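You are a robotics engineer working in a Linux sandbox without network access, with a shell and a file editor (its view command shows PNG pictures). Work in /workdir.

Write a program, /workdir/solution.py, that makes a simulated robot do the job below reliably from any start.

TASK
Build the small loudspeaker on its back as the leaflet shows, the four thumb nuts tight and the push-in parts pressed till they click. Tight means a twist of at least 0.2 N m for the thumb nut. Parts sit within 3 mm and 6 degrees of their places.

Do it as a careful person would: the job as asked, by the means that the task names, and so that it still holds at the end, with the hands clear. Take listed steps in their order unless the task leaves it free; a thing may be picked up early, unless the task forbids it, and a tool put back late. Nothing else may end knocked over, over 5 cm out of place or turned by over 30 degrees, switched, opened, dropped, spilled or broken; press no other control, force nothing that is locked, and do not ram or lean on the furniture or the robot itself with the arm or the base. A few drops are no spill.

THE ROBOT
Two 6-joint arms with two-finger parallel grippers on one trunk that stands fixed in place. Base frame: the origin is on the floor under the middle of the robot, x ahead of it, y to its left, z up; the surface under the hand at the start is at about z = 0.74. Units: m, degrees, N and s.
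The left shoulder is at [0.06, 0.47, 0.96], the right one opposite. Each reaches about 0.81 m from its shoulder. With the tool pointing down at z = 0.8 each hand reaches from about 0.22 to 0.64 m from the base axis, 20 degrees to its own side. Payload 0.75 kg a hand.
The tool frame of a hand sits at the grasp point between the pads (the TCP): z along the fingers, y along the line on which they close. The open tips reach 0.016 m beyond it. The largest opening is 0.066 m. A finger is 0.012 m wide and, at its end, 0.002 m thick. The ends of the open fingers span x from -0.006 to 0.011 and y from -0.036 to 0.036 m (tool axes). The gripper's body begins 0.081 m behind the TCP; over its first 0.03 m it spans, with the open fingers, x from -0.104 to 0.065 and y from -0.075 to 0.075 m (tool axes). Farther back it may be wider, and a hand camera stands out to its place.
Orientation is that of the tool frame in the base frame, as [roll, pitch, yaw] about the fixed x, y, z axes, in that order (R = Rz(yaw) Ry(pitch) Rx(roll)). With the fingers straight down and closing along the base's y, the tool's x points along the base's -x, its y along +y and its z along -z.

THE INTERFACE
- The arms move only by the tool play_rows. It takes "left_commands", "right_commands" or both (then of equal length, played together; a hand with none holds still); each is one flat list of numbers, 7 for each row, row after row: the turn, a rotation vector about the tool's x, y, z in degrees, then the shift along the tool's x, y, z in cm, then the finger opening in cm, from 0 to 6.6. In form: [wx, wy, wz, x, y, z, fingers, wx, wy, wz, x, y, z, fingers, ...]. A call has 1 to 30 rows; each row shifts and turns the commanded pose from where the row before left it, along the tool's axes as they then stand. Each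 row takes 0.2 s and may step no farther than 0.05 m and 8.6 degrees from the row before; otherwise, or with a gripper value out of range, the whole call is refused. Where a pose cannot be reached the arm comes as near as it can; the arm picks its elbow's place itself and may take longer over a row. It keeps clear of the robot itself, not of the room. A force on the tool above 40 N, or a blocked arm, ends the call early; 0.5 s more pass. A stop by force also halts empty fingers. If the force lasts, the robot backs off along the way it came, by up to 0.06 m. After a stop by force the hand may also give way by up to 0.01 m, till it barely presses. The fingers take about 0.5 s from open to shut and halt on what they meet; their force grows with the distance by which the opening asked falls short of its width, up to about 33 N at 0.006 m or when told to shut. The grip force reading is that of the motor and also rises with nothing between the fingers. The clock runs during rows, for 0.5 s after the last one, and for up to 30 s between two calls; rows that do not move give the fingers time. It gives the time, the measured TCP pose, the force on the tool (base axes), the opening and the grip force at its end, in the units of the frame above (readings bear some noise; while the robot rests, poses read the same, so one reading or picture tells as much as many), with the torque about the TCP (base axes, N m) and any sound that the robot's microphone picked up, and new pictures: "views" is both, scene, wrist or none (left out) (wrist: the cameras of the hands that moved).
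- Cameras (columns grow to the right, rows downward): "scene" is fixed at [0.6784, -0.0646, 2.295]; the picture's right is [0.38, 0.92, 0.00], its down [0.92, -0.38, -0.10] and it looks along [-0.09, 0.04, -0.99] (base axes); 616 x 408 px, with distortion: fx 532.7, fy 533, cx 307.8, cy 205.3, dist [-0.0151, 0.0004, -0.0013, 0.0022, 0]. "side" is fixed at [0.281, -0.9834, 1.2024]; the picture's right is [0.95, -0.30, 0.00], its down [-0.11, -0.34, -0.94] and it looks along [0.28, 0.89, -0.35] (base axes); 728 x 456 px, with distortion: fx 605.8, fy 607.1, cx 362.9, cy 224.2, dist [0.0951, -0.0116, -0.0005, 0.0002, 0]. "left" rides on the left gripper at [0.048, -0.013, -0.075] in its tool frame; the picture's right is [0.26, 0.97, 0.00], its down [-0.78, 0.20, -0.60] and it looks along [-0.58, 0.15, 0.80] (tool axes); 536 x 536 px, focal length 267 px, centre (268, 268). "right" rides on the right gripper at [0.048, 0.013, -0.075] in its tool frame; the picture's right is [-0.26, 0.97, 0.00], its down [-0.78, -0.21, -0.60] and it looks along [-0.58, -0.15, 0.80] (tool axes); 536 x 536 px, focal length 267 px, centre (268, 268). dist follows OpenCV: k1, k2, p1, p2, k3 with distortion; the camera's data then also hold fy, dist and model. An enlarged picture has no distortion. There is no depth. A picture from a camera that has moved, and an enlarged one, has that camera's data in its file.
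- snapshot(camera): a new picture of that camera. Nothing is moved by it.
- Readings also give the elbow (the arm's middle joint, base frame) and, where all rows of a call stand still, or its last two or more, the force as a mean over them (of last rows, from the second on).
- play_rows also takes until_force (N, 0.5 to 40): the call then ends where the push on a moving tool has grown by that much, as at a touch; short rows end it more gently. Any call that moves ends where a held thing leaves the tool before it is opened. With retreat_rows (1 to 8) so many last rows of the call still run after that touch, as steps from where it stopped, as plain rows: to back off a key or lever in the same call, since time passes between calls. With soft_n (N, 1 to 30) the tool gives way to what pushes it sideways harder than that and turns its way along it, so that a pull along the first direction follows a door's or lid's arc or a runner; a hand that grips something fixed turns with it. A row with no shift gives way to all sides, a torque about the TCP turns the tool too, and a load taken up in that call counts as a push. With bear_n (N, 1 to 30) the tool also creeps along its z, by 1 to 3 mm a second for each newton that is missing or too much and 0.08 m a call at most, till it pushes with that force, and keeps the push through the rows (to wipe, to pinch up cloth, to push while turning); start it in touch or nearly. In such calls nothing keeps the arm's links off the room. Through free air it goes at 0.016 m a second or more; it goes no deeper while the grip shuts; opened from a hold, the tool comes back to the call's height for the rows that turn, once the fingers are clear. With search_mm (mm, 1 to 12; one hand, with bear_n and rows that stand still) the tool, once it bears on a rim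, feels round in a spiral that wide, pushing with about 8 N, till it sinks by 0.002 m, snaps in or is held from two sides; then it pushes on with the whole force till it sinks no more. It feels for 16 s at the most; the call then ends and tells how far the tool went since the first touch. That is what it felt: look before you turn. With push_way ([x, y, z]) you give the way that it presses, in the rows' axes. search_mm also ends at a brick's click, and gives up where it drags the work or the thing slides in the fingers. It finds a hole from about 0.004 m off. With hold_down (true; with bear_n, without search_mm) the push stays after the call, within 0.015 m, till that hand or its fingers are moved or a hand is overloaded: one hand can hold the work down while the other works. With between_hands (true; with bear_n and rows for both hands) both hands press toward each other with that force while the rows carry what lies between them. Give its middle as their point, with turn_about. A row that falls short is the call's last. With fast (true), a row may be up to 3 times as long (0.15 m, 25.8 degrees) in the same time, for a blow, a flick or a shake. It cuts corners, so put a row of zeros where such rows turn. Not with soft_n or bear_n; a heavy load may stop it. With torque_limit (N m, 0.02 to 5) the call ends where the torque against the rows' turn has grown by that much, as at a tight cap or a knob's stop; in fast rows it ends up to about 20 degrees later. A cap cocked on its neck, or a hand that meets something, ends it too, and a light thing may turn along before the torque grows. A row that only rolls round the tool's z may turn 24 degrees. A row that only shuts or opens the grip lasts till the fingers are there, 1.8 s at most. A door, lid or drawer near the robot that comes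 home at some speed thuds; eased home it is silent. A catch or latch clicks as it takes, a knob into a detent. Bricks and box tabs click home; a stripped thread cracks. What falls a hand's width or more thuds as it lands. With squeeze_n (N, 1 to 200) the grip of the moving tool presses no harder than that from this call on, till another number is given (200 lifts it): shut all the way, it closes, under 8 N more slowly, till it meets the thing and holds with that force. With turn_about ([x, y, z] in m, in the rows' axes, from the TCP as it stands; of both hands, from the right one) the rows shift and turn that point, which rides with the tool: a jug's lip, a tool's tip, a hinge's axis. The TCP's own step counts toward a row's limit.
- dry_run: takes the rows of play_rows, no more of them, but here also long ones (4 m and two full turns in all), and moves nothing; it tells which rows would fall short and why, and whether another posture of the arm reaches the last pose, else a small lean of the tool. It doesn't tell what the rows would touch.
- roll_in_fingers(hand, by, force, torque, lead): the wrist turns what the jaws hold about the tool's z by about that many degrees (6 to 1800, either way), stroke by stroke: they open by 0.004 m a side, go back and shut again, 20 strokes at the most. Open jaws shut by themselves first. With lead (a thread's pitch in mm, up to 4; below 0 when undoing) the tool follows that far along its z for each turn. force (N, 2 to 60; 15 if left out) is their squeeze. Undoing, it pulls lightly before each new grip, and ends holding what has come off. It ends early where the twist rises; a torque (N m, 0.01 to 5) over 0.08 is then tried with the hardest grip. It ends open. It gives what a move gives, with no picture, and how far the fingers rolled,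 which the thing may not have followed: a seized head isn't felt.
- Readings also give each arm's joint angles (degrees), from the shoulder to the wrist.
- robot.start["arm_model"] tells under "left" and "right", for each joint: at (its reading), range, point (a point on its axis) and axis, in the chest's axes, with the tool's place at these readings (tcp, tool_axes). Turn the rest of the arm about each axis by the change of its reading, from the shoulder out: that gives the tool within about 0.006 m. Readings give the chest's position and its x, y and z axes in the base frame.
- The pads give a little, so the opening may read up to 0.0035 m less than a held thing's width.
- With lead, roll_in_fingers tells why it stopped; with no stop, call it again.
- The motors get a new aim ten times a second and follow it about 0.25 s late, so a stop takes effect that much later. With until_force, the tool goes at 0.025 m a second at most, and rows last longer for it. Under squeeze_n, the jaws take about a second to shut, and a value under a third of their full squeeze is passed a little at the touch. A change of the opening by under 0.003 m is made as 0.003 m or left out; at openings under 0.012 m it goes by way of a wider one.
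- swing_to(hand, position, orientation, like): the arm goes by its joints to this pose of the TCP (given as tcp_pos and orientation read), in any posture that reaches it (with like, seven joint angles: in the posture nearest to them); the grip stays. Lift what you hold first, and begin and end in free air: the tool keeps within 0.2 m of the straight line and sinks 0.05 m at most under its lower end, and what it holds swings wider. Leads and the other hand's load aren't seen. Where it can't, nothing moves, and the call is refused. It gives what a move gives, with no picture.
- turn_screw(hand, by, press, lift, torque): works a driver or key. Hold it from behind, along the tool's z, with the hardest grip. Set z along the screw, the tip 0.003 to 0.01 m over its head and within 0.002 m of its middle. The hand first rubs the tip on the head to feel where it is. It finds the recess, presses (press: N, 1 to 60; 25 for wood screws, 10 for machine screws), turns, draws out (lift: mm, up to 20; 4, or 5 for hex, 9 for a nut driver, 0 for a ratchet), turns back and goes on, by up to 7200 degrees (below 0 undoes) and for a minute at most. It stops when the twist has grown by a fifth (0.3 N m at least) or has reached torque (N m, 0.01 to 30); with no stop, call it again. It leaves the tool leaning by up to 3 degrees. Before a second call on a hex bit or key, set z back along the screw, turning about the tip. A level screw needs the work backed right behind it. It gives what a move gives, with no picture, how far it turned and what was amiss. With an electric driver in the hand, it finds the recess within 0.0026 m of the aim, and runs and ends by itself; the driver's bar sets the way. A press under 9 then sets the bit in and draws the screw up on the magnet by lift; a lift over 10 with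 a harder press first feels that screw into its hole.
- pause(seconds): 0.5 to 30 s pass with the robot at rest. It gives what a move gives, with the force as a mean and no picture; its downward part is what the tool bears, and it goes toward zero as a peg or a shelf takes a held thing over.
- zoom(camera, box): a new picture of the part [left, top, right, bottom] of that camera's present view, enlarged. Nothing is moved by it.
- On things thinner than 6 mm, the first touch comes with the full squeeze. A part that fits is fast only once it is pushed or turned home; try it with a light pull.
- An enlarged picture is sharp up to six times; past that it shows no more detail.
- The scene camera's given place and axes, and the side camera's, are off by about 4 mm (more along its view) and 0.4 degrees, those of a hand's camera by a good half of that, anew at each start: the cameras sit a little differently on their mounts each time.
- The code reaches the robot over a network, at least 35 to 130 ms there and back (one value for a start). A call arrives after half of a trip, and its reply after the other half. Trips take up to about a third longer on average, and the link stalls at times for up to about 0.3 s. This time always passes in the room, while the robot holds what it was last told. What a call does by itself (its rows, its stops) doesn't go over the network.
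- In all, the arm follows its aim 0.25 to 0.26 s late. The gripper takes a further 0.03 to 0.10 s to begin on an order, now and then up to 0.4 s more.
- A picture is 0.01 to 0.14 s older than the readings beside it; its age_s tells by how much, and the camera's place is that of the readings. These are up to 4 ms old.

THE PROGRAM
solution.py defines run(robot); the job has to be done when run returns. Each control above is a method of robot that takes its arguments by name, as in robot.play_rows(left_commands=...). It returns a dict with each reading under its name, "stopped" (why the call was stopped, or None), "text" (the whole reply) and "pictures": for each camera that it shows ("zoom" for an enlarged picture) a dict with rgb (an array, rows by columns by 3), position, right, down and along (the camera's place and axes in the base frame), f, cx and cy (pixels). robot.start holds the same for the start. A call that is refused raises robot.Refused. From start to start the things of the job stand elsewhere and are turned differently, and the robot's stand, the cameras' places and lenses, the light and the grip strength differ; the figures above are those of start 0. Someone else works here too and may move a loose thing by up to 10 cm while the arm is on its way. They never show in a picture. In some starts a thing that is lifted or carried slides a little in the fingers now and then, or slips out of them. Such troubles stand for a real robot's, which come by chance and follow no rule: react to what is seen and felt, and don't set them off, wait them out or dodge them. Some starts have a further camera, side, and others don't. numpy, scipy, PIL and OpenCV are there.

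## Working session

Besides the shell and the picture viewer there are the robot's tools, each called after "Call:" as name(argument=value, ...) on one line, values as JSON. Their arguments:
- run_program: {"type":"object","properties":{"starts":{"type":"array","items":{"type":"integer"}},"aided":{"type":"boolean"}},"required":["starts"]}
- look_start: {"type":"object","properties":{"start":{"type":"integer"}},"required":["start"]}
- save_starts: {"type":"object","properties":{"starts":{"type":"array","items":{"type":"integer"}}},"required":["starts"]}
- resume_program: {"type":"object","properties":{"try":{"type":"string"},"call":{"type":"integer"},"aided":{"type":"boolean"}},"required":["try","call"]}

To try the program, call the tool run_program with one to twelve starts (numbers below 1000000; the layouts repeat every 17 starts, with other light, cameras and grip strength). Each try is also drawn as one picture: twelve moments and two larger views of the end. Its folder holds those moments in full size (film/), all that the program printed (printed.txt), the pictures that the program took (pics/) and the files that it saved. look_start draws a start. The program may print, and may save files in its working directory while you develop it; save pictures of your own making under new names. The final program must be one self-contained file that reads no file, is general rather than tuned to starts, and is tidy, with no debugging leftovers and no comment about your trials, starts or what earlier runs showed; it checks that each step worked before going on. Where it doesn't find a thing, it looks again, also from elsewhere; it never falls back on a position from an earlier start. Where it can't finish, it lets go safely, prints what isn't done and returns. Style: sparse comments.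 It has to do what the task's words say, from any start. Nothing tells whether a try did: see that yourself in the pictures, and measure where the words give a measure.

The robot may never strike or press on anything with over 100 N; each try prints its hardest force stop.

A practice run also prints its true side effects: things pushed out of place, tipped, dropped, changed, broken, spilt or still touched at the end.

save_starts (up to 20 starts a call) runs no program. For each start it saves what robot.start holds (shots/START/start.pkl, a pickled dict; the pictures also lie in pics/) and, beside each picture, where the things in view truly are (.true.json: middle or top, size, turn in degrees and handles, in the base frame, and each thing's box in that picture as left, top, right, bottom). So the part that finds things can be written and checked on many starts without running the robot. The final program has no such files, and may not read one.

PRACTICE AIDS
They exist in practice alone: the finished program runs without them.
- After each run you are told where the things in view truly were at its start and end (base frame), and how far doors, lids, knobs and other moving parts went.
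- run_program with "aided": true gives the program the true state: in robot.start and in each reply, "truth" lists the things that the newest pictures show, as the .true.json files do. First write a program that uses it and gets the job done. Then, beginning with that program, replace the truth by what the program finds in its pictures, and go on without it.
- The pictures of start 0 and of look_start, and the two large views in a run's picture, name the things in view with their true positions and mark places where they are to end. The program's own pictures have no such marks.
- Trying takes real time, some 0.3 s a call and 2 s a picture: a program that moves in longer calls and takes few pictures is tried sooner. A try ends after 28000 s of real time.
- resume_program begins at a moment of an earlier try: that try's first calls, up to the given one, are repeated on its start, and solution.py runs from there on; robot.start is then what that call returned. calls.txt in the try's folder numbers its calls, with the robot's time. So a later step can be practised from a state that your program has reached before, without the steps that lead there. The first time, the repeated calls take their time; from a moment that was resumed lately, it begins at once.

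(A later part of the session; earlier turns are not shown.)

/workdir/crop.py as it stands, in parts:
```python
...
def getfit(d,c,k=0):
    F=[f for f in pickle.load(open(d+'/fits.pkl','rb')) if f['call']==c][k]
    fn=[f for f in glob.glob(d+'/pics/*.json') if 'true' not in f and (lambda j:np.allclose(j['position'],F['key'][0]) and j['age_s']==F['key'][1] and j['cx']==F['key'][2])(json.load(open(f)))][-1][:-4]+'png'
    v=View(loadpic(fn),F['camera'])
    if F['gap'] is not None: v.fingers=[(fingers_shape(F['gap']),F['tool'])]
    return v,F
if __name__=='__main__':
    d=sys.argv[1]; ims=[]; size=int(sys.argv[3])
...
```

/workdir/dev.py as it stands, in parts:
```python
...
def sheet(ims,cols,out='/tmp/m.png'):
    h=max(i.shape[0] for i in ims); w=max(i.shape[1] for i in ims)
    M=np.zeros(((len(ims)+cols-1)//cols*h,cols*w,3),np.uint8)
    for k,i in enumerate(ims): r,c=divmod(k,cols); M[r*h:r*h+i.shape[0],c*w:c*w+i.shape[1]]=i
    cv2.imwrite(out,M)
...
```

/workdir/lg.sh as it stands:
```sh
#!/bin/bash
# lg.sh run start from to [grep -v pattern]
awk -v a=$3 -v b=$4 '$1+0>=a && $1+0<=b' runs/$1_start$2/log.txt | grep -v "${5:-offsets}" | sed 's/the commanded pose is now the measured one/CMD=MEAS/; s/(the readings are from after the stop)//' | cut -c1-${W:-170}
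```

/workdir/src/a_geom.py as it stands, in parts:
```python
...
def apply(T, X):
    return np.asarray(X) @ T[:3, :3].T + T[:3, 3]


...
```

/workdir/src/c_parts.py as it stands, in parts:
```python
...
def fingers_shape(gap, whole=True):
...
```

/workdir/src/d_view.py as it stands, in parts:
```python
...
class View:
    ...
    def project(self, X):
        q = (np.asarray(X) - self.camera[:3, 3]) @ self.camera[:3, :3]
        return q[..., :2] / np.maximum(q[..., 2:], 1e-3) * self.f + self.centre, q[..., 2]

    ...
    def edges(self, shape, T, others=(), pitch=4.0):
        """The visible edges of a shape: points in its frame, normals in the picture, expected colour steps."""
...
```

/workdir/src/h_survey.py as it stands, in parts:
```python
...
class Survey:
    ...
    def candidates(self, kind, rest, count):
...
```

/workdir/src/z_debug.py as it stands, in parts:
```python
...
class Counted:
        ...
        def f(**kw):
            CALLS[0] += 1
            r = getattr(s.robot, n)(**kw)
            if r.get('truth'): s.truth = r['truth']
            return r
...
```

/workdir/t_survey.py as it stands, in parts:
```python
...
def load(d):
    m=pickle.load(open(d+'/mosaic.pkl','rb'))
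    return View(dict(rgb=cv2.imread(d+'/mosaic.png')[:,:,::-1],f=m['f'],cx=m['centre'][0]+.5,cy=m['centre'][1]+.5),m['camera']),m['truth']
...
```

View /tmp/m.png

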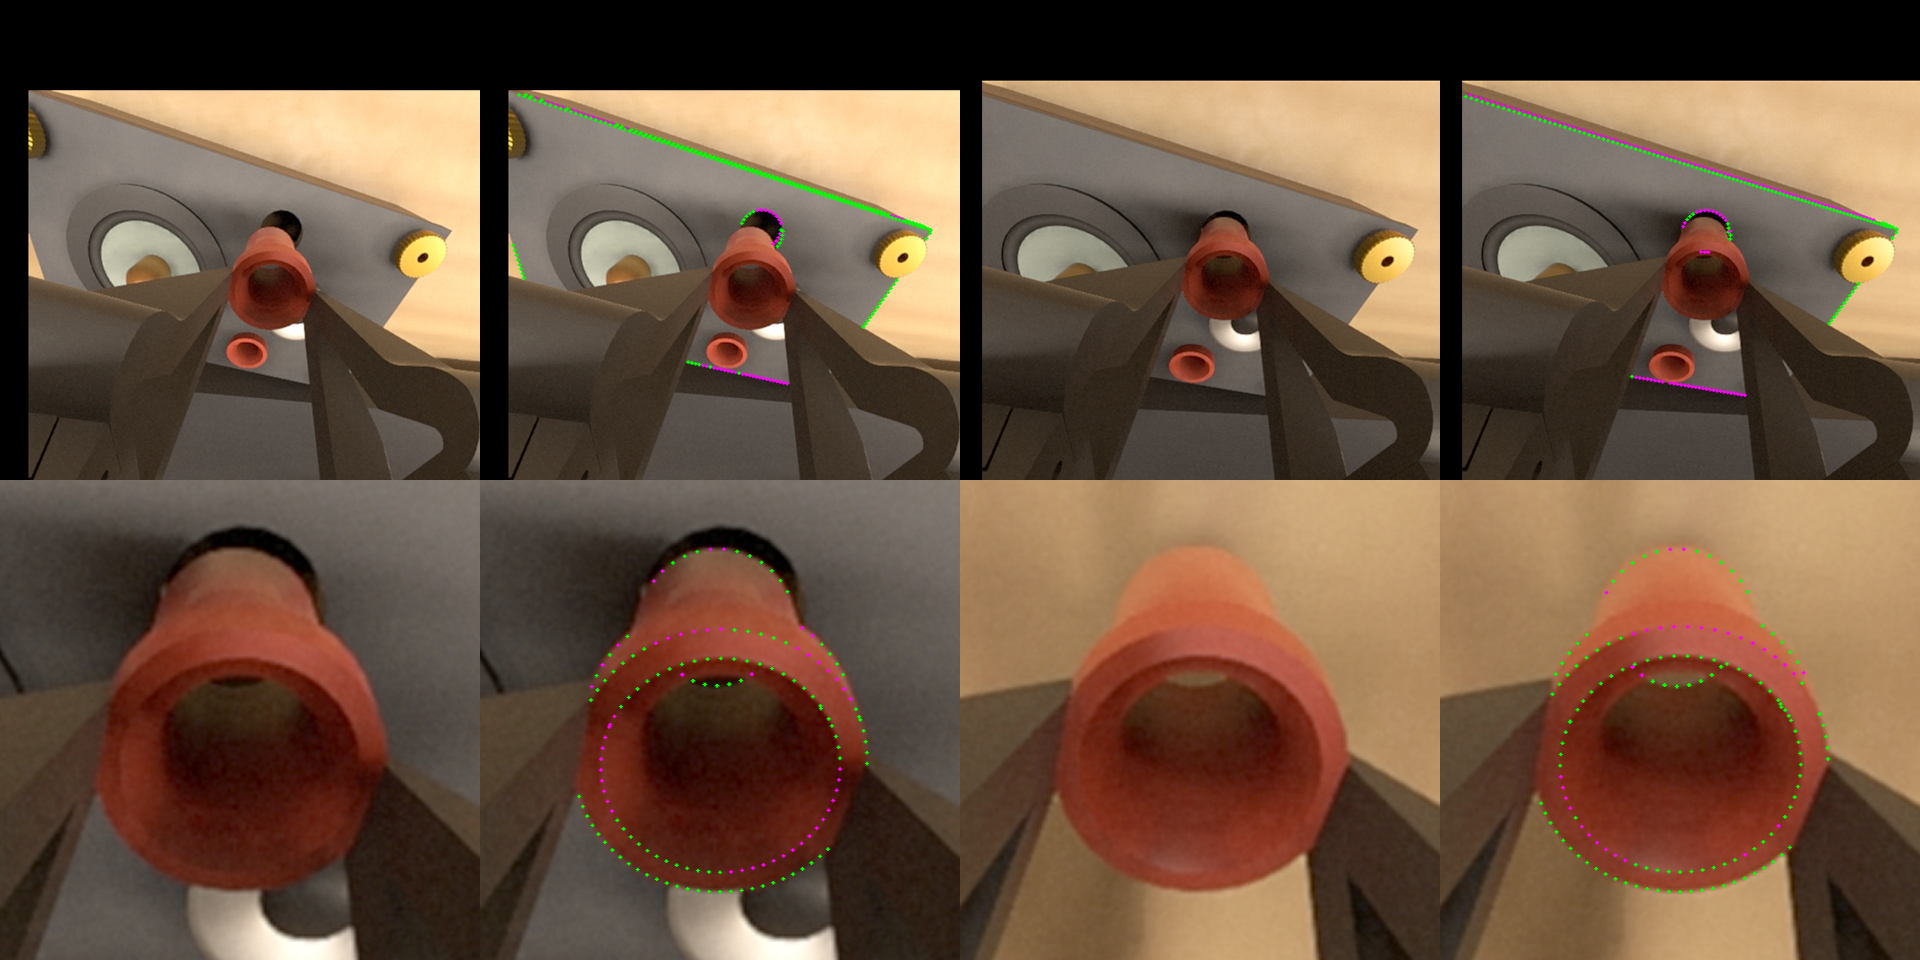

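```bash
cd /workdir && W=150 ./lg.sh 030 73 1 82 "descend miss\|rise \[" | grep -v "^[0-9]* call" | head -120
```

```text
11 cand cabinet [0.556 0.08 ] [np.float64(1.21), np.float64(1.12)]
11 cand cabinet [ 0.306 -0.643] [np.float64(0.59), np.float64(0.59)]
11 cand cabinet [ 0.253 -0.58 ] [np.float64(0.58), np.float64(0.57)]
11 cand cabinet [ 0.216 -0.639] [np.float64(0.6), np.float64(0.6)]
11 fit 0 cabinet q 0.96 n 738 [0.8 -0.1 -2.2] [-0.0 0.3 0.0]
13 fit 1 cabinet q 0.91 n 703 [12.1 14.0 -3.0] [-0.3 -1.2 4.6]
13 offsets left [-0.3 -0.3 -0.4 -0.5  1.6  4.2] [-0.6 0.2 -1.2]
14 fit 2 fingers q 0.87 n 121 [-1.6 -1.5 3.1] [-0.2 0.2 0.7]
14 offsets left [-0.3 -0.6 -0.6 -0.8  2.   3.6] [-0.7 2.5 1.9]
16 fit 3 cabinet q 0.91 n 626 [0.9 -3.6 1.1] [-0.5 -0.4 -0.2]
16 offsets left [ 0.  -0.4 -1.  -0.5  2.4  4.1] [-0.6 2.8 1.8]
18 fit 4 cabinet q 0.86 n 656 [-2.9 1.7 -1.3] [-0.1 -0.1 -0.0]
18 offsets left [ 0.4 -0.7 -0.6 -0.4  2.4  4.6] [-0.6 2.8 1.8]
20 fit 5 cabinet q 0.84 n 519 [2.8 0.7 0.5] [0.0 0.0 0.0]
20 offsets left [ 0.4 -1.   0.  -0.3  2.   4.5] [-0.6 2.8 1.6]
23 fit 6 cabinet q 0.89 n 580 [8.7 0.2 5.2] [1.3 -0.1 -1.5]
23 offsets right [ 0.6  0.1  0.1 -0.8  0.8 -0.7] [-0.1 0.1 -0.3]
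24 fit 7 fingers q 1.0 n 121 [0.1 1.8 2.6] [0.0 -0.1 0.1]
24 offsets right [ 0.7 -0.1 -0.2 -0.9  1.  -0.6] [1.1 -1.0 2.2]
26 fit 8 cabinet q 0.84 n 250 [-0.6 -1.4 -0.5] [-0.1 0.0 0.1]
26 offsets right [ 0.7 -0.1 -0.2 -0.9  0.9 -0.7] [1.1 -1.0 2.1]
28 fit 9 cabinet q 0.89 n 347 [0.4 2.3 0.7] [0.2 -0.1 0.1]
28 offsets right [ 0.6  0.2 -0.6 -1.   1.2 -1. ] [1.0 -1.1 2.1]
30 fit 10 cabinet q 0.9 n 409 [0.1 0.4 -0.4] [0.0 0.1 0.1]
30 offsets right [ 0.6  0.2 -0.6 -1.   1.1 -1. ] [1.0 -1.0 2.1]
40 fit 11 cabinet q 0.96 n 758 [0.1 -0.1 -0.1] [0.1 0.2 0.1]
40 cand baffle [ 0.637 -0.395] [np.float64(1.31), np.float64(1.03)]
40 cand baffle [ 0.695 -0.463] [np.float64(0.76), np.float64(0.67)]
40 cand baffle [ 0.86  -0.618] [np.float64(0.66), np.float64(0.63)]
40 cand baffle [ 0.699 -0.351] [np.float64(0.69), np.float64(0.63)]
40 found baffle [ 0.637 -0.395  0.749] [-0.022 -0.137  0.99 ] 1.31
40 cand woofer [0.414 0.272] [np.float64(1.33)]
40 cand woofer [0.524 0.196] [np.float64(0.38)]
40 cand woofer [0.49  0.247] [np.float64(0.34)]
40 found woofer [0.414 0.272 0.74 ] [-0. -0.  1.] 1.33
40 cand board [0.556 0.239] [np.float64(1.37), np.float64(1.16)]
40 found board [0.556 0.239 0.74 ] [0. 0. 1.] 1.37
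40 cand vent [0.656 0.32 ] [np.float64(1.32), np.float64(1.09)]
40 cand vent [0.367 0.178] [np.float64(1.42), np.float64(1.24)]
40 cand vent [0.582 0.325] [np.float64(0.69), np.float64(0.63)]
40 cand vent [0.356 0.106] [np.float64(0.73), np.float64(0.64)]
40 cand vent [0.679 0.331] [np.float64(0.69), np.float64(0.61)]
40 cand vent [0.362 0.2  ] [np.float64(0.71), np.float64(0.71)]
40 cand vent [0.615 0.324] [np.float64(0.82)]
40 cand vent [0.353 0.141] [np.float64(0.83)]
40 cand vent [0.621 0.32 ] [np.float64(0.82)]
40 cand vent [0.354 0.162] [np.float64(0.76)]
40 found vent [0.367 0.178 0.753] [-0.288 -0.954  0.087] 1.42
40 found vent [0.656 0.32  0.753] [-0.968  0.235  0.087] 1.32
40 cand tweeter [0.529 0.521] [np.float64(1.23)]
40 cand tweeter [0.605 0.44 ] [np.float64(0.84)]
40 cand tweeter [0.43  0.442] [np.float64(0.87)]
40 cand tweeter [ 0.727 -0.1  ] [np.float64(0.73)]
40 found tweeter [0.529 0.521 0.74 ] [-0. -0.  1.] 1.23
40 cand block [0.609 0.444] [np.float64(1.35)]
40 cand block [0.434 0.444] [np.float64(1.33)]
40 cand block [ 0.745 -0.105] [np.float64(0.83)]
40 cand block [0.741 0.276] [np.float64(0.84)]
40 found block [0.609 0.444 0.74 ] [-0.  0.  1.] 1.35
40 found block [0.434 0.444 0.74 ] [-0. -0.  1.] 1.33
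40 cand nut [ 0.285 -0.072] [np.float64(1.24)]
40 cand nut [0.334 0.08 ] [np.float64(1.26)]
40 cand nut [ 0.312 -0.306] [np.float64(1.22)]
40 cand nut [ 0.33 -0.23] [np.float64(1.11)]
40 cand nut [ 0.726 -0.113] [np.float64(0.46)]
40 cand nut [0.721 0.283] [np.float64(0.51)]
40 found nut [0.334 0.08  0.74 ] [ 0. -0.  1.] 1.26
40 found nut [ 0.285 -0.072  0.74 ] [ 0. -0.  1.] 1.24
40 found nut [ 0.312 -0.306  0.74 ] [ 0. -0.  1.] 1.22
40 found nut [ 0.33 -0.23  0.74] [ 0. -0.  1.] 1.11
40 cand knob [ 0.525 -0.211] [np.float64(1.32)]
40 cand knob [ 0.723 -0.117] [np.float64(0.65)]
40 cand knob [0.719 0.288] [np.float64(0.7)]
40 found knob [ 0.525 -0.211  0.74 ] [-0.  0.  1.] 1.32
40 CHECKPOINT surveyed
40 CABINET miss [-262.576  -70.598    0.074] -87.185
40 RELAY vent left tilt 35.0 pen 0.0 [0.367 0.178 0.753] [0.305 0.265 0.74 ] [-0.  0.  1.]
44 fit 12 vent q 0.96 n 128 [2.4 1.4 -1.7] [0.2 -0.0 -0.3]
46 GRIP vent gap 30.0 width 34.0
48 fit 13 vent q 0.43 n 198 [2.7 0.6 2.2] [0.2 -0.2 -2.1]
48 fit 14 vent q 0.83 n 209 [2.5 0.8 1.7] [-1.8 1.6 1.3]
48 SLID [2.5 0.8 1.7] [-1.8 1.6 1.3]
48 hold vent [40.2  2.2 38.3] [-0.741  0.024 -0.671]
50 fit 15 vent q 0.93 n 212 [-0.1 0.1 -0.1] [0.1 0.0 -0.0]
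50 hold vent [40.2  2.3 38.5] [-0.74   0.024 -0.672]
54 RELAY nut left tilt 0.0 pen 0.0 [0.334 0.08  0.74 ] [0.515 0.34  0.74 ] [-0.  0.  1.]
59 fit 16 nut q 0.78 n 73 [-1.1 -3.6 -0.5] [-0.1 -0.1 -0.0]
63 GRIP nut gap 24.5 width 26.0
65 fit 17 nut q 0.35 n 85 [-0.1 0.1 0.0] [0.0 0.0 -0.0]
65 fit 18 nut q 0.77 n 85 [1.5 -3.0 0.5] [-2.8 -4.5 1.2]
65 SLID [1.5 -3.0 0.5] [-2.8 -4.5 1.2]
65 hold nut [ 2.1  3.1 22.7] [-0.063 -0.059 -0.996]
68 fit 19 nut q 0.68 n 84 [0.3 0.1 -1.0] [0.2 0.3 0.0]
68 fit 20 nut q 0.8 n 80 [-0.5 -0.1 -3.3] [0.6 -0.6 0.1]
68 SLID [-0.5 -0.1 -3.3] [0.6 -0.6 0.1]
68 hold nut [ 1.9  3.3 26. ] [-0.075 -0.052 -0.996]
71 RELAY nut right tilt 0.0 pen 0.0 [ 0.285 -0.072  0.74 ] [ 0.26 -0.2   0.74] [-0. -0.  1.]
77 fit 21 nut q 0.0 n 73 [0.4 -0.2 -0.0] [0.0 0.0 -0.0]
77 TROUBLE the nut is not where it was ['  File "solution.py", line 1574, in move_cabinet', '    self.relay(part, {arm for seat in seats for arm in be
```

View /workdir/runs/030_start73/film.png

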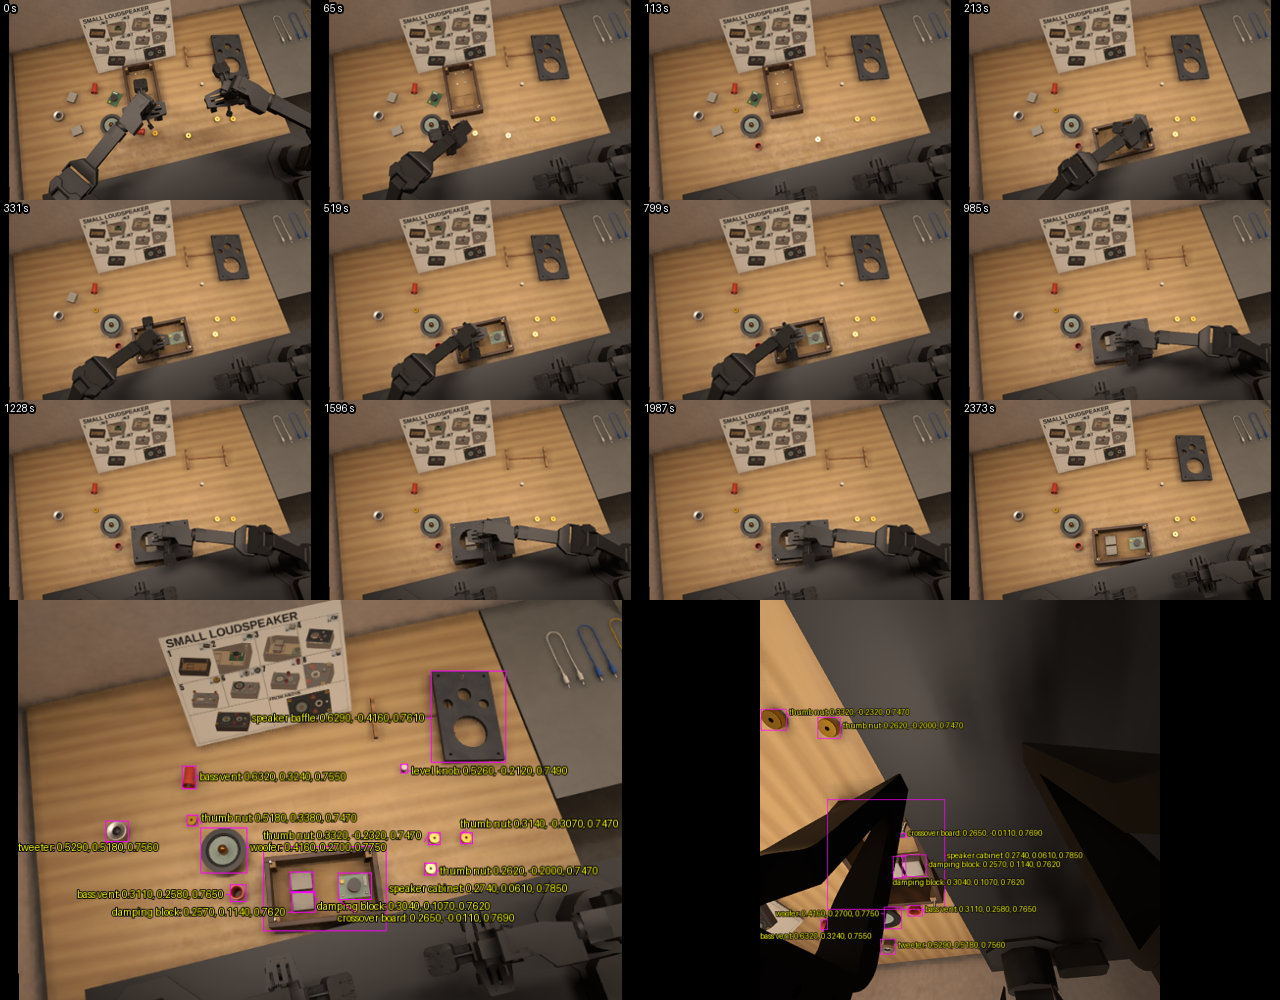

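```bash
cd /workdir && for d in runs/030*; do echo "$d $(grep -A1 'fingers q' $d/log.txt | grep -v '^--' | sed 's/.*fingers q/q/; s/.*offsets \([a-z]*\).*\] \[/\1 [/' | tr '\n' ' ')"; echo "   hold y: $(awk '/call l/{a="l"} /call r/{a="r"} / hold (block|nut|board|vent|tweeter)/{gsub(/\[/," "); s[a]+=$5; n[a]++} END{for(k in s) printf "%s %.2f (%d) ", k, s[k]/n[k], n[k]}' $d/log.txt)"; done
```

```text
runs/030_start68 q 1.0 n 118 [0.3 1.3 -0.4] [0.1 0.1 -0.0] left [-0.7 -0.9 -1.0] q 0.97 n 118 [1.8 0.6 -1.5] [0.0 -0.1 0.1] right [2.2 0.2 -1.2] 
   hold y: l 0.27 (76) r -0.23 (27) 
runs/030_start69 q 1.0 n 120 [-0.5 1.0 1.2] [0.0 -0.0 -0.1] left [-0.6 -0.0 0.6] q 0.96 n 116 [1.1 1.5 -1.9] [0.1 0.0 -0.0] right [2.2 0.2 -2.3] 
   hold y: l -0.20 (51) r 0.25 (48) 
runs/030_start70 q 0.94 n 116 [0.5 -2.0 -1.9] [0.0 0.1 -0.2] left [2.1 1.1 -2.0] q 0.99 n 118 [0.4 1.0 -0.2] [0.0 0.1 -0.2] right [0.9 -0.2 -0.6] 
   hold y: l 0.07 (60) r 0.13 (28) 
runs/030_start71 q 0.99 n 115 [1.2 -0.6 -2.5] [-0.1 0.1 0.2] left [1.5 -0.1 -2.5] q 0.98 n 116 [2.9 1.4 -0.2] [-0.0 -0.0 0.1] right [2.2 1.5 -0.9] 
   hold y: l -0.92 (66) r 0.03 (24) 
runs/030_start72 q 1.0 n 119 [-0.6 -0.6 2.0] [0.0 0.0 -0.1] left [-0.3 0.4 1.1] q 0.97 n 123 [-0.9 -0.5 2.8] [0.0 0.0 0.0] right [-0.5 0.3 2.9] 
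   hold y: l 0.51 (95) r -0.34 (18) 
runs/030_start73 q 0.87 n 121 [-1.6 -1.5 3.1] [-0.2 0.2 0.7] left [-0.7 2.5 1.9] q 1.0 n 121 [0.1 1.8 2.6] [0.0 -0.1 0.1] right [1.1 -1.0 2.2] 
   hold y: l 2.33 (83) r -0.05 (2) 
runs/030_start74 q 0.93 n 119 [-1.0 0.3 1.3] [-0.1 0.1 0.2] left [-1.7 0.6 0.5] q 0.96 n 123 [0.4 1.1 3.3] [0.0 -0.0 -0.0] right [1.0 -0.5 3.2] 
   hold y: l -0.15 (81) r -0.32 (18) 
runs/030_start75 q 0.91 n 119 [2.7 0.6 0.6] [0.0 -0.1 -0.1] left [1.8 -2.3 0.5] q 0.99 n 121 [-1.0 -1.1 0.9] [-0.1 -0.0 0.1] right [-1.4 0.2 1.1] 
   hold y: l 0.56 (81) r 0.01 (21) 
runs/030_start76 q 0.94 n 121 [-3.2 0.5 0.0] [0.0 0.0 -0.1] left [-2.8 1.3 0.7] q 0.98 n 115 [3.6 0.6 -2.3] [-0.0 0.0 -0.0] right [2.6 1.8 -3.6] 
   hold y: l -0.18 (80) r -0.01 (22) 
runs/030_start78 q 1.0 n 113 [3.6 -0.7 -4.3] [0.1 -0.0 -0.1] left [2.9 -2.1 -4.9] q 0.99 n 121 [2.7 -3.2 2.5] [-0.1 -0.0 -0.0] right [-0.5 3.9 2.4] 
   hold y: l 0.25 (74) r -0.34 (22) 
runs/030_start80 q 0.93 n 120 [2.6 1.5 1.7] [-0.0 -0.2 -0.2] left [-0.2 -2.4 0.8] q 0.92 n 120 [-1.1 -3.9 -0.1] [-0.0 0.1 -0.3] right [-3.5 1.6 -0.1] 
   hold y: l 0.62 (63) r -0.14 (28) 
runs/030_start82 q 1.0 n 118 [-2.2 -0.2 0.1] [0.0 0.0 -0.1] left [-1.9 1.9 -0.8] q 0.93 n 116 [2.2 0.2 -0.4] [-0.0 -0.1 0.1] right [2.5 1.3 -0.1] 
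   hold y: l -0.73 (101) r 0.17 (22) 
```

```bash
cd /workdir && cat > t30.py <<'EOF'
exec(open('/workdir/crop.py').read().split("if __name__")[0])
ims=[]
for a in sys.argv[1:]:
    d,k=a.split(':'); d='runs/'+d
    Fs=[f for f in pickle.load(open(d+'/fits.pkl','rb')) if f['kind']=='fingers']
    F=Fs[int(k)]; v,F=getfit(d,F['call']); v.fingers=[]
    sh=fingers_shape(F['gap'],False)
    P,nn,st=v.edges(sh,F['pose']); u=v.project(apply(F['pose'],P))[0]; pl,di=v.candidates(u,nn,st,3,.7); ok=((np.abs(pl)<1.2)*di).max(1)>.2
    c0=(u.min(0)+u.max(0))/2; s=3; 
    im=cv2.warpAffine((255*(v.rgb[:,:,::-1]/255)**.6).astype(np.uint8),np.array([[s,0,480-s*c0[0]],[0,s,200-s*c0[1]]]),(960,400),flags=cv2.INTER_CUBIC)
    for p,o in zip((u-c0)*s+(480,200),ok): cv2.circle(im,tuple(int(x) for x in p*16),20,(0,255,0) if o else (255,0,255),-1,cv2.LINE_AA,4)
    ims.append(im)
sheet(ims,2)
EOF
python3 t30.py 030_start73:0 030_start73:1 030_start82:0 030_start82:1 030_start74:0 030_start74:1
```

```text
(no output)
```

View /tmp/m.png

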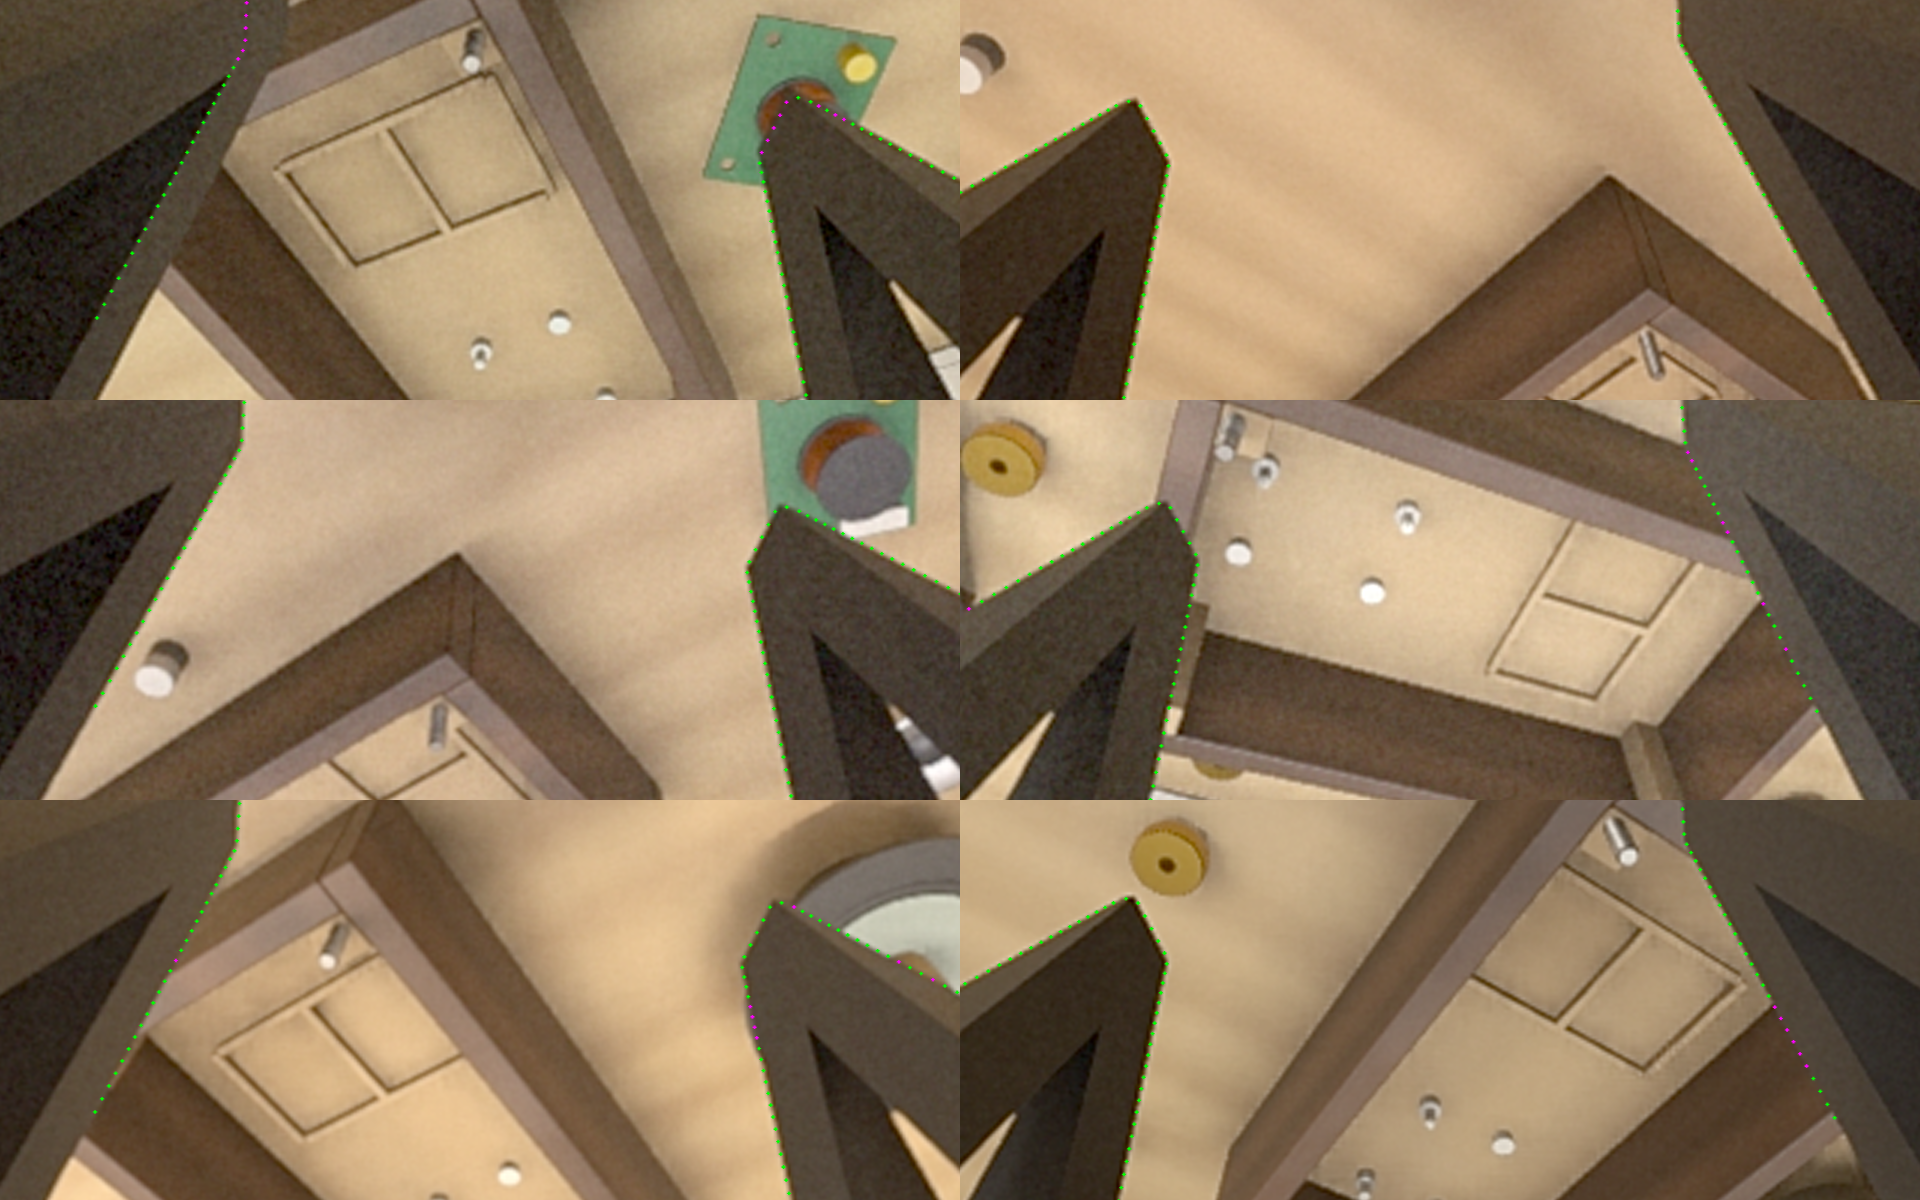

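```bash
cd /workdir && W=150 ./lg.sh 030 82 140 216 "offsets\|rise \["
```

```text
140 call l 185.0 [277.2  89.3 865.5] 65.9 [-0.1, 1.0, -6.3] -0.01 53.9
141 call l 186.9 [615.1 293.5 863.7] 65.9 [-24.7, 8.1, -2.4] -0.03 107.4
142 call l 188.9 [619.2 294.1 807.8] 65.9 [4.9, -0.8, 4.0] -0.03 107.8
142 descend miss [0.3 0.9 -1.8] [0.3 0.3 0.0] lead [-0.  -0.6  0.7 -0.2 -0.6 -0. ]
143 fit 59 block q 0.71 n 127 [-3.3 -0.3 -3.7] [-0.0 -0.1 0.3]
144 call l 191.3 [613.4 293.9 763.3] 65.9 [-8.7, 3.1, 3.7] -0.06 108.2
144 descend miss [-2.4 1.0 -2.6] [0.1 0.6 0.1] lead [-0.1 -0.7  0.3 -0.1 -0.7  0. ]
145 call l 193.7 [617.  292.9 766.8] 65.9 [5.4, -1.8, 3.6] -0.04 108.0
145 descend miss [1.2 0.1 0.8] [-0.3 -0.6 -0.1] lead [-0.1 -0.4 -0.1 -0.1 -0.1 -0.1]
146 call l 195.0 [616.3 292.6 766.1] 49.1 [-19.1, 6.2, 4.5] -0.01 107.9
146 GRIP block gap 49.1 width 49.4
147 call l 196.4 [616.3 293.  800.9] 49.1 [5.3, -2.0, -6.1] 0.04 108.0
148 fit 60 block q 0.74 n 188 [0.0 1.6 -1.3] [1.9 0.1 -0.4]
148 fit 61 block q 0.74 n 188 [0.0 1.7 -1.5] [2.2 0.2 -0.3]
148 hold block [ 0.9  0.1 26.9] [ 0.041 -0.008 -0.999]
149 call l 198.5 [616.3 293.1 866.8] 49.1 [-0.4, -0.3, -7.0] 0.01 108.0
150 call l 202.3 [320.9  89.8 851.2] 49.1 [9.0, -12.3, -2.4] 0.02 -128.0
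151 fit 62 block q 0.77 n 185 [-1.5 0.2 -1.4] [0.1 2.5 -0.2]
151 hold block [ 1.   0.1 27. ] [ 0.05  -0.009 -0.999]
151 fit 63 cabinet q 0.6 n 418 [1.0 -0.7 0.1] [-0.3 0.1 0.1]
151 fit 64 cabinet q 0.6 n 420 [1.0 -0.8 0.2] [-0.3 0.1 0.1]
151 fit 65 cabinet q 0.6 n 418 [1.0 -0.7 0.1] [-0.3 0.1 0.1]
151 fit 66 cabinet q 0.6 n 420 [1.0 -0.8 0.2] [-0.3 0.1 0.1]
151 fit 67 cabinet q 0.6 n 420 [1.0 -0.8 0.2] [-0.3 0.1 0.1]
151 TROUBLE the cabinet is not where it was ['       ~~~~~~~~~~^^^^^^^^', '  File "solution.py", line 1644, in enter', '    self.align(arm, S)', '    
152 call l 209.0 [322.3  90.  885.5] 49.1 [0.2, 0.4, -6.9] 0.02 -128.5
153 call l 213.0 [610.8 291.5 851.8] 49.1 [-22.2, 6.2, 0.1] -0.05 106.8
154 fit 68 block q 0.73 n 187 [-0.0 1.3 -1.5] [2.0 0.0 -0.5]
154 fit 69 block q 0.74 n 186 [-0.0 1.5 -1.8] [2.3 0.0 -0.4]
154 hold block [ 1.2  0.2 27. ] [ 0.041 -0.007 -0.999]
155 call l 215.5 [615.7 292.2 780.5] 49.1 [4.1, -0.5, 3.7] -0.06 107.0
155 descend miss [-0.0 -0.1 0.9] [-0.0 -0.3 -0.2] lead [-0.1 -0.1 -0.6 -0.1  0.4 -0.3]
156 call l 217.1 [615.4 291.6 765.6] 49.1 [10.4, -2.8, 10.1] -0.03 107.0
157 call l 218.5 [615.6 291.7 766.1] 65.9 [-5.3, 1.4, 1.2] -0.04 107.0
158 call l 219.9 [617.9 291.6 794. ] 65.9 [10.8, -2.2, -6.5] 0.01 107.0
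159 call l 220.9 [619.1 291.1 808.3] 65.9 [1.7, -0.6, -6.5] 0.0 107.0
160 call l 223.1 [ 55.2 173.  984.8] 65.9 [0.5, -10.3, 0.4] 0.04 -0.8
168 fit 70 cabinet q 0.88 n 687 [1.2 2.2 -0.2] [-0.1 0.1 -0.2]
168 cand baffle [ 0.556 -0.354] [np.float64(1.37), np.float64(1.07)]
168 cand baffle [ 0.616 -0.393] [np.float64(0.72), np.float64(0.66)]
168 cand baffle [ 0.598 -0.295] [np.float64(0.68), np.float64(0.55)]
168 cand baffle [ 0.507 -0.414] [np.float64(0.69), np.float64(0.56)]
168 found baffle [ 0.556 -0.354  0.748] [-0.019 -0.058  0.998] 1.37
168 cand woofer [0.344 0.278] [np.float64(1.35)]
168 cand woofer [0.337 0.206] [np.float64(0.42)]
168 cand woofer [ 0.453 -0.285] [np.float64(0.42)]
168 found woofer [0.344 0.278 0.74 ] [-0.    -0.001  1.   ] 1.35
168 cand vent [0.706 0.333] [np.float64(1.4), np.float64(1.09)]
168 cand vent [0.376 0.366] [np.float64(1.39), np.float64(1.07)]
168 cand vent [0.743 0.369] [np.float64(0.77), np.float64(0.83)]
168 cand vent [0.383 0.437] [np.float64(0.73), np.float64(0.67)]
168 cand vent [0.721 0.32 ] [np.float64(0.64), np.float64(0.61)]
168 cand vent [0.674 0.344] [np.float64(0.62), np.float64(0.56)]
168 cand vent [0.712 0.346] [np.float64(0.99)]
168 cand vent [0.361 0.387] [np.float64(0.83)]
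168 cand vent [0.703 0.33 ] [np.float64(0.68)]
168 cand vent [0.719 0.363] [np.float64(0.75)]
168 cand vent [0.365 0.367] [np.float64(0.72)]
168 cand vent [ 0.656 -0.139] [np.float64(0.49)]
168 found vent [0.706 0.333 0.753] [0.494 0.865 0.087] 1.4
168 found vent [0.376 0.366 0.753] [-0.314  0.945  0.087] 1.39
168 cand tweeter [0.614 0.181] [np.float64(1.25)]
168 cand tweeter [0.612 0.293] [np.float64(0.89)]
168 cand tweeter [ 0.73  -0.182] [np.float64(0.73)]
168 cand tweeter [0.748 0.189] [np.float64(0.7)]
168 found tweeter [0.614 0.181 0.74 ] [-0. -0.  1.] 1.25
168 cand block [0.615 0.299] [np.float64(1.36)]
168 cand block [ 0.743 -0.186] [np.float64(0.95)]
168 cand block [0.762 0.194] [np.float64(0.83)]
168 found block [0.615 0.299 0.74 ] [-0.  0.  1.] 1.36
168 cand nut [ 0.675 -0.136] [np.float64(1.33)]
168 cand nut [ 0.546 -0.255] [np.float64(1.23)]
168 cand nut [ 0.276 -0.201] [np.float64(1.41)]
168 cand nut [ 0.341 -0.295] [np.float64(1.31)]
168 cand nut [ 0.722 -0.192] [np.float64(0.57)]
168 cand nut [0.744 0.204] [np.float64(0.43)]
168 found nut [ 0.276 -0.201  0.74 ] [ 0. -0.  1.] 1.41
168 found nut [ 0.675 -0.136  0.74 ] [0. 0. 1.] 1.33
168 found nut [ 0.341 -0.295  0.74 ] [-0.  0.  1.] 1.31
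168 found nut [ 0.546 -0.255  0.74 ] [ 0. -0.  1.] 1.23
168 cand knob [ 0.349 -0.232] [np.float64(1.3)]
168 cand knob [ 0.72  -0.198] [np.float64(0.72)]
168 cand knob [0.741 0.208] [np.float64(0.61)]
168 found knob [ 0.349 -0.232  0.74 ] [ 0. -0.  1.] 1.3
168 INSTALL block left [0.615 0.299 0.74 ]
169 call l 236.2 [ 54.6 175.2 984.6] 65.9 [-0.3, -5.1, -1.0] 0.05 -0.9
170 call l 238.5 [613.5 290.9 826.9] 65.9 [-21.7, 7.6, 0.3] -0.03 108.5
171 call l 240.5 [617.9 289.9 810.8] 65.9 [4.5, -0.8, 4.1] -0.05 109.1
171 descend miss [0.3 0.1 1.2] [0.3 0.1 -0.1] lead [-0.1 -0.2 -0.1 -0.3 -0.2 -0.2]
172 fit 71 block q 0.65 n 129 [-1.4 0.8 -3.7] [-0.1 -0.1 -0.3]
173 call l 242.9 [617.  291.  765.4] 65.9 [4.6, -0.4, 3.0] -0.04 108.6
173 descend miss [0.5 0.3 -0.5] [-0.0 0.3 0.1] lead [-0.1 -0.6  0.7 -0.2 -0.7 -0.2]
174 call l 244.3 [614.3 290.9 757.8] 49.1 [10.1, -2.9, 2.4] 0.0 108.6
174 GRIP block gap 49.1 width 49.4
175 call l 245.5 [614.7 291.2 792.8] 49.1 [-0.4, -0.3, -7.1] 0.0 108.6
176 fit 72 block q 0.63 n 206 [-0.2 1.0 -1.2] [-0.2 0.5 0.0]
176 fit 73 block q 0.69 n 202 [-0.0 1.4 -1.8] [2.3 0.5 0.3]
176 hold block [ 2.3 -0.  18.6] [-0.002  0.001 -1.   ]
177 call l 248.0 [614.7 291.5 867.9] 49.1 [-1.0, -0.4, -5.8] -0.06 108.6
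178 call l 251.8 [321.5  90.6 851.7] 49.1 [9.2, -13.2, -2.6] -0.03 -130.9
179 fit 74 block q 0.82 n 205 [-0.7 0.1 -1.4] [-0.4 -3.2 -0.3]
179 hold block [ 2.6 -0.2 18.9] [-0.056  0.007 -0.998]
179 fit 75 cabinet q 0.79 n 365 [0.7 -0.7 0.1] [-0.3 0.2 0.1]
179 MISS block [-0.4 5.6 69.1] [2.0 -1.8 -0.3]
179 TRUTH block [0.327, 0.097, 0.843] -95.0 3 [0.829, 0.857]
180 call l 255.0 [324.2  84.2 784. ] 49.1 [1.6, -2.0, 4.8] -0.07 -133.8
180 descend miss [-0.3 -0.7 1.3] [-0.3 -0.3 -0.1] lead [-0.  -0.3  0.4 -0.2 -0.3 -0.2]
181 fit 76 block q 0.72 n 173 [-1.3 0.0 -1.1] [0.4 2.8 -0.3]
181 fit 77 block q 0.76 n 172 [-1.5 0.1 -1.8] [1.5 2.8 -0.8]
181 hold block [ 2.1 -0.1 18.6] [ 0.05   0.013 -0.999]
181 fit 78 cabinet q 0.79 n 344 [0.1 -0.6 0.1] [-0.2 0.2 -0.1]
181 MISS block [1.1 -1.2 1.6] [0.2 5.7 -0.1]
181 TRUTH block [0.33, 0.091, 0.775] -95.0 3 [0.762, 0.788]
182 call l 258.1 [322.6  85.1 782.2] 49.1 [1.8, -2.2, 4.3] -0.04 -128.1
182 descend miss [0.2 0.4 -0.4] [-0.1 0.1 0.4] lead [-0.1 -0.3  0.3 -0.2 -0.3 -0.1]
183 fit 79 block q 0.82 n 205 [-0.0 0.2 -0.7] [0.2 0.7 -0.1]
183 hold block [ 3.2 -0.4 18.1] [ 0.013  0.011 -1.   ]
183 fit 80 cabinet q 0.63 n 327 [0.3 -0.6 0.0] [-0.2 0.1 -0.0]
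183 MISS block [2.9 0.3 0.1] [-0.5 -1.9 0.5]
183 TRUTH block [0.329, 0.093, 0.774] -94.0 3 [0.76, 0.787]
184 call l 261.2 [321.8  86.6 781.6] 49.1 [0.9, 1.1, 3.0] -0.02 -130.7
184 descend miss [-0.4 2.0 -0.4] [-0.1 0.1 0.0] lead [-0.2 -0.2  0.  -0.1 -0.1 -0.2]
185 fit 81 block q 0.75 n 176 [0.6 0.1 -0.9] [0.1 -0.6 -0.1]
185 hold block [ 3.9 -0.3 18.3] [-0.009  0.011 -1.   ]
185 fit 82 cabinet q 0.7 n 317 [-0.2 -0.5 -0.1] [-0.2 0.2 -0.0]
185 MISS block [1.5 1.6 -0.8] [-0.3 -1.2 0.0]
185 TRUTH block [0.328, 0.094, 0.773] -95.0 1 [0.76, 0.785]
186 call l 264.4 [321.1  84.7 781.3] 49.1 [0.6, 0.2, 3.3] -0.06 -131.4
186 descend miss [-0.5 -0.0 -0.7] [0.3 -0.1 -0.1] lead [-0.1 -0.3  0.1 -0.2 -0.1 -0.1]
187 fit 83 block q 0.74 n 173 [0.5 0.1 -1.0] [-0.1 -0.5 -0.1]
187 fit 84 block q 0.79 n 172 [0.5 -0.0 -1.1] [-0.5 -0.5 -0.0]
187 hold block [ 3.8 -0.3 18.4] [-0.007  0.009 -1.   ]
187 fit 85 cabinet q 0.73 n 316 [0.0 -0.4 -0.3] [-0.1 0.2 0.0]
187 MISS block [0.9 -0.3 -1.0] [0.1 -0.0 -0.2]
187 TRUTH block [0.327, 0.092, 0.772] -95.0 1 [0.76, 0.785]
188 call l 266.7 [321.4  84.1 774.5] 48.9 [1.8, -0.8, 12.2] -0.05 -131.4
188 FED block 3.051 limit 2.0
189 call l 267.6 [321.5  84.  774.5] 48.9 [1.9, -1.9, 16.5] -0.07 -131.4
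190 call l 272.6 [321.4  84.  774.4] 49.1 [-1.4, 2.3, 11.3] 0.06 -131.0
190 WIGGLED block 2.923
191 call l 273.6 [321.4  83.9 774.4] 48.9 [-0.7, 2.5, 15.7] 0.01 -131.0
192 call l 278.6 [322.4  83.  774.2] 49.1 [3.0, -2.1, 12.9] -0.02 -131.4
192 WIGGLED block 2.687
193 call l 295.4 [321.1  90.9 773.5] 48.9 [-1.9, -4.4, 12.2] 0.28 -134.9 the left tool went since the first touch: [-0.0015, 0.0074, -0.0006]
194 call l 296.2 [321.2  90.9 773.7] 49.1 [-0.2, 0.1, 8.4] 0.0 -135.0
194 SEARCHED block 2.162
194 AGAIN
195 call l 297.4 [321.2  91.9 801.9] 49.1 [0.9, -0.4, -7.1] 0.03 -134.7
196 call l 298.4 [320.6  93.1 818.3] 49.1 [0.2, 0.8, -7.2] 0.03 -134.7
197 call l 299.3 [319.6  89.  818.9] 49.1 [-6.6, 11.1, 1.6] 0.01 -131.4
198 fit 86 block q 0.78 n 182 [-1.5 0.0 -1.4] [0.3 2.9 -0.5]
198 hold block [ 1.8 -0.1 18.9] [ 0.051  0.012 -0.999]
198 fit 87 cabinet q 0.49 n 405 [0.1 0.8 -0.2] [0.0 0.3 -0.4]
198 fit 88 cabinet q 0.65 n 411 [0.6 5.3 -0.2] [-0.1 0.2 0.3]
198 MISS block [-2.9 -2.1 36.3] [0.8 3.8 -0.7]
198 TRUTH block [0.325, 0.096, 0.81] -95.0 1 [0.797, 0.823]
199 call l 302.9 [323.   90.2 783.7] 49.1 [1.2, -2.2, 4.2] -0.06 -128.4
199 descend miss [0.0 -0.4 1.1] [-0.1 -0.0 -0.2] lead [-0.1 -0.1  0.1 -0.1 -0.2 -0.4]
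200 fit 89 block q 0.8 n 173 [-0.0 0.1 -1.0] [-0.0 0.4 -0.2]
200 hold block [ 3.2 -0.3 18.4] [ 0.008  0.009 -1.   ]
200 fit 90 cabinet q 0.64 n 335 [-0.1 -0.1 -0.0] [-0.2 0.1 -0.0]
200 MISS block [3.1 -0.2 1.3] [-0.6 -2.3 0.1]
200 TRUTH block [0.33, 0.098, 0.775] -95.0 3 [0.762, 0.788]
201 call l 306.0 [322.2  89.9 781.2] 49.1 [2.3, -2.3, 4.9] -0.08 -130.1
201 descend miss [-0.2 -0.1 -1.0] [0.1 -0.1 0.4] lead [-0.  -0.2  0.1 -0.3 -0.1 -0. ]
202 fit 91 block q 0.74 n 202 [1.2 0.1 -0.6] [0.0 -1.8 -0.4]
202 fit 92 block q 0.74 n 202 [1.2 0.1 -0.6] [0.4 -1.8 -0.5]
202 hold block [ 4.5 -0.3 18.1] [-0.03   0.011 -0.999]
202 fit 93 cabinet q 0.72 n 317 [0.1 -0.1 -0.3] [-0.1 0.1 0.0]
202 MISS block [2.6 -0.5 -0.7] [-0.0 -2.3 0.0]
202 TRUTH block [0.328, 0.098, 0.773] -94.0 1 [0.76, 0.785]
203 call l 309.2 [321.9  89.5 781.2] 49.1 [1.8, -2.1, 4.2] -0.05 -132.6
203 descend miss [-0.3 -0.6 -0.5] [-0.3 0.2 0.2] lead [-0.1 -0.3  0.1 -0.1 -0.1 -0.1]
204 fit 94 block q 0.66 n 173 [0.2 0.1 -1.0] [-0.1 0.0 -0.2]
204 fit 95 block q 0.74 n 169 [-1.7 -0.0 -1.9] [1.2 2.8 -0.7]
204 hold block [ 3.5 -0.3 18.5] [ 0.001  0.008 -1.   ]
204 fit 96 cabinet q 0.76 n 322 [-0.3 0.1 0.0] [-0.2 -0.1 -0.1]
204 MISS block [0.3 -1.3 -1.3] [-0.4 2.1 0.6]
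204 TRUTH block [0.328, 0.097, 0.772] -94.0 2 [0.76, 0.785]
205 call l 312.4 [322.   89.8 782.5] 49.1 [1.2, -1.5, 4.0] -0.05 -131.0
205 descend miss [-0.0 -0.3 0.2] [0.4 0.1 -0.3] lead [-0.  -0.3  0.3 -0.2 -0.3 -0.1]
206 fit 97 block q 0.71 n 172 [-1.3 0.2 -0.9] [0.3 2.7 -0.3]
206 fit 98 block q 0.73 n 170 [-1.4 0.3 -1.6] [2.0 2.6 -0.8]
206 hold block [ 2.  -0.3 18.4] [ 0.049  0.012 -0.999]
206 fit 99 cabinet q 0.7 n 333 [0.1 0.1 -0.2] [-0.1 0.2 0.1]
206 MISS block [-0.1 -0.6 0.4] [0.6 2.7 -0.5]
206 TRUTH block [0.328, 0.097, 0.774] -95.0 1 [0.762, 0.786]
207 call l 314.6 [321.9  89.6 774.6] 48.9 [2.7, -2.0, 15.3] -0.14 -131.0
207 FED block 3.174 limit 2.0
208 call l 315.6 [321.9  89.5 774.5] 48.9 [1.9, 0.4, 18.4] -0.13 -131.1
209 call l 320.6 [321.9  89.4 774.4] 49.1 [0.1, 0.2, 13.1] -0.06 -130.7
209 WIGGLED block 2.928
210 call l 321.6 [322.   89.3 774.3] 48.9 [0.3, 0.2, 17.4] -0.13 -130.9
211 call l 326.6 [323.   88.5 774.2] 49.1 [2.3, -2.8, 15.0] -0.08 -130.9
211 WIGGLED block 2.696
212 call l 343.4 [318.7  95.  774.5] 49.1 [-4.0, 7.5, 8.2] -0.23 -129.0 the left tool went since the first touch: [-0.0042, 0.0062, 0.0003]
213 call l 344.2 [318.8  95.  774.5] 49.1 [-0.8, 0.3, 6.6] 0.01 -128.9
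213 SEARCHED block 3.093
213 AGAIN
214 call l 345.4 [319.1  96.2 802.7] 49.1 [-0.1, 1.9, -7.2] 0.0 -128.9
215 call l 346.4 [318.9  96.5 818. ] 49.1 [0.0, 0.7, -6.4] -0.03 -128.9
216 call l 347.2 [320.3  95.4 818.7] 49.1 [-6.6, 9.8, 1.4] -0.03 -128.8
```

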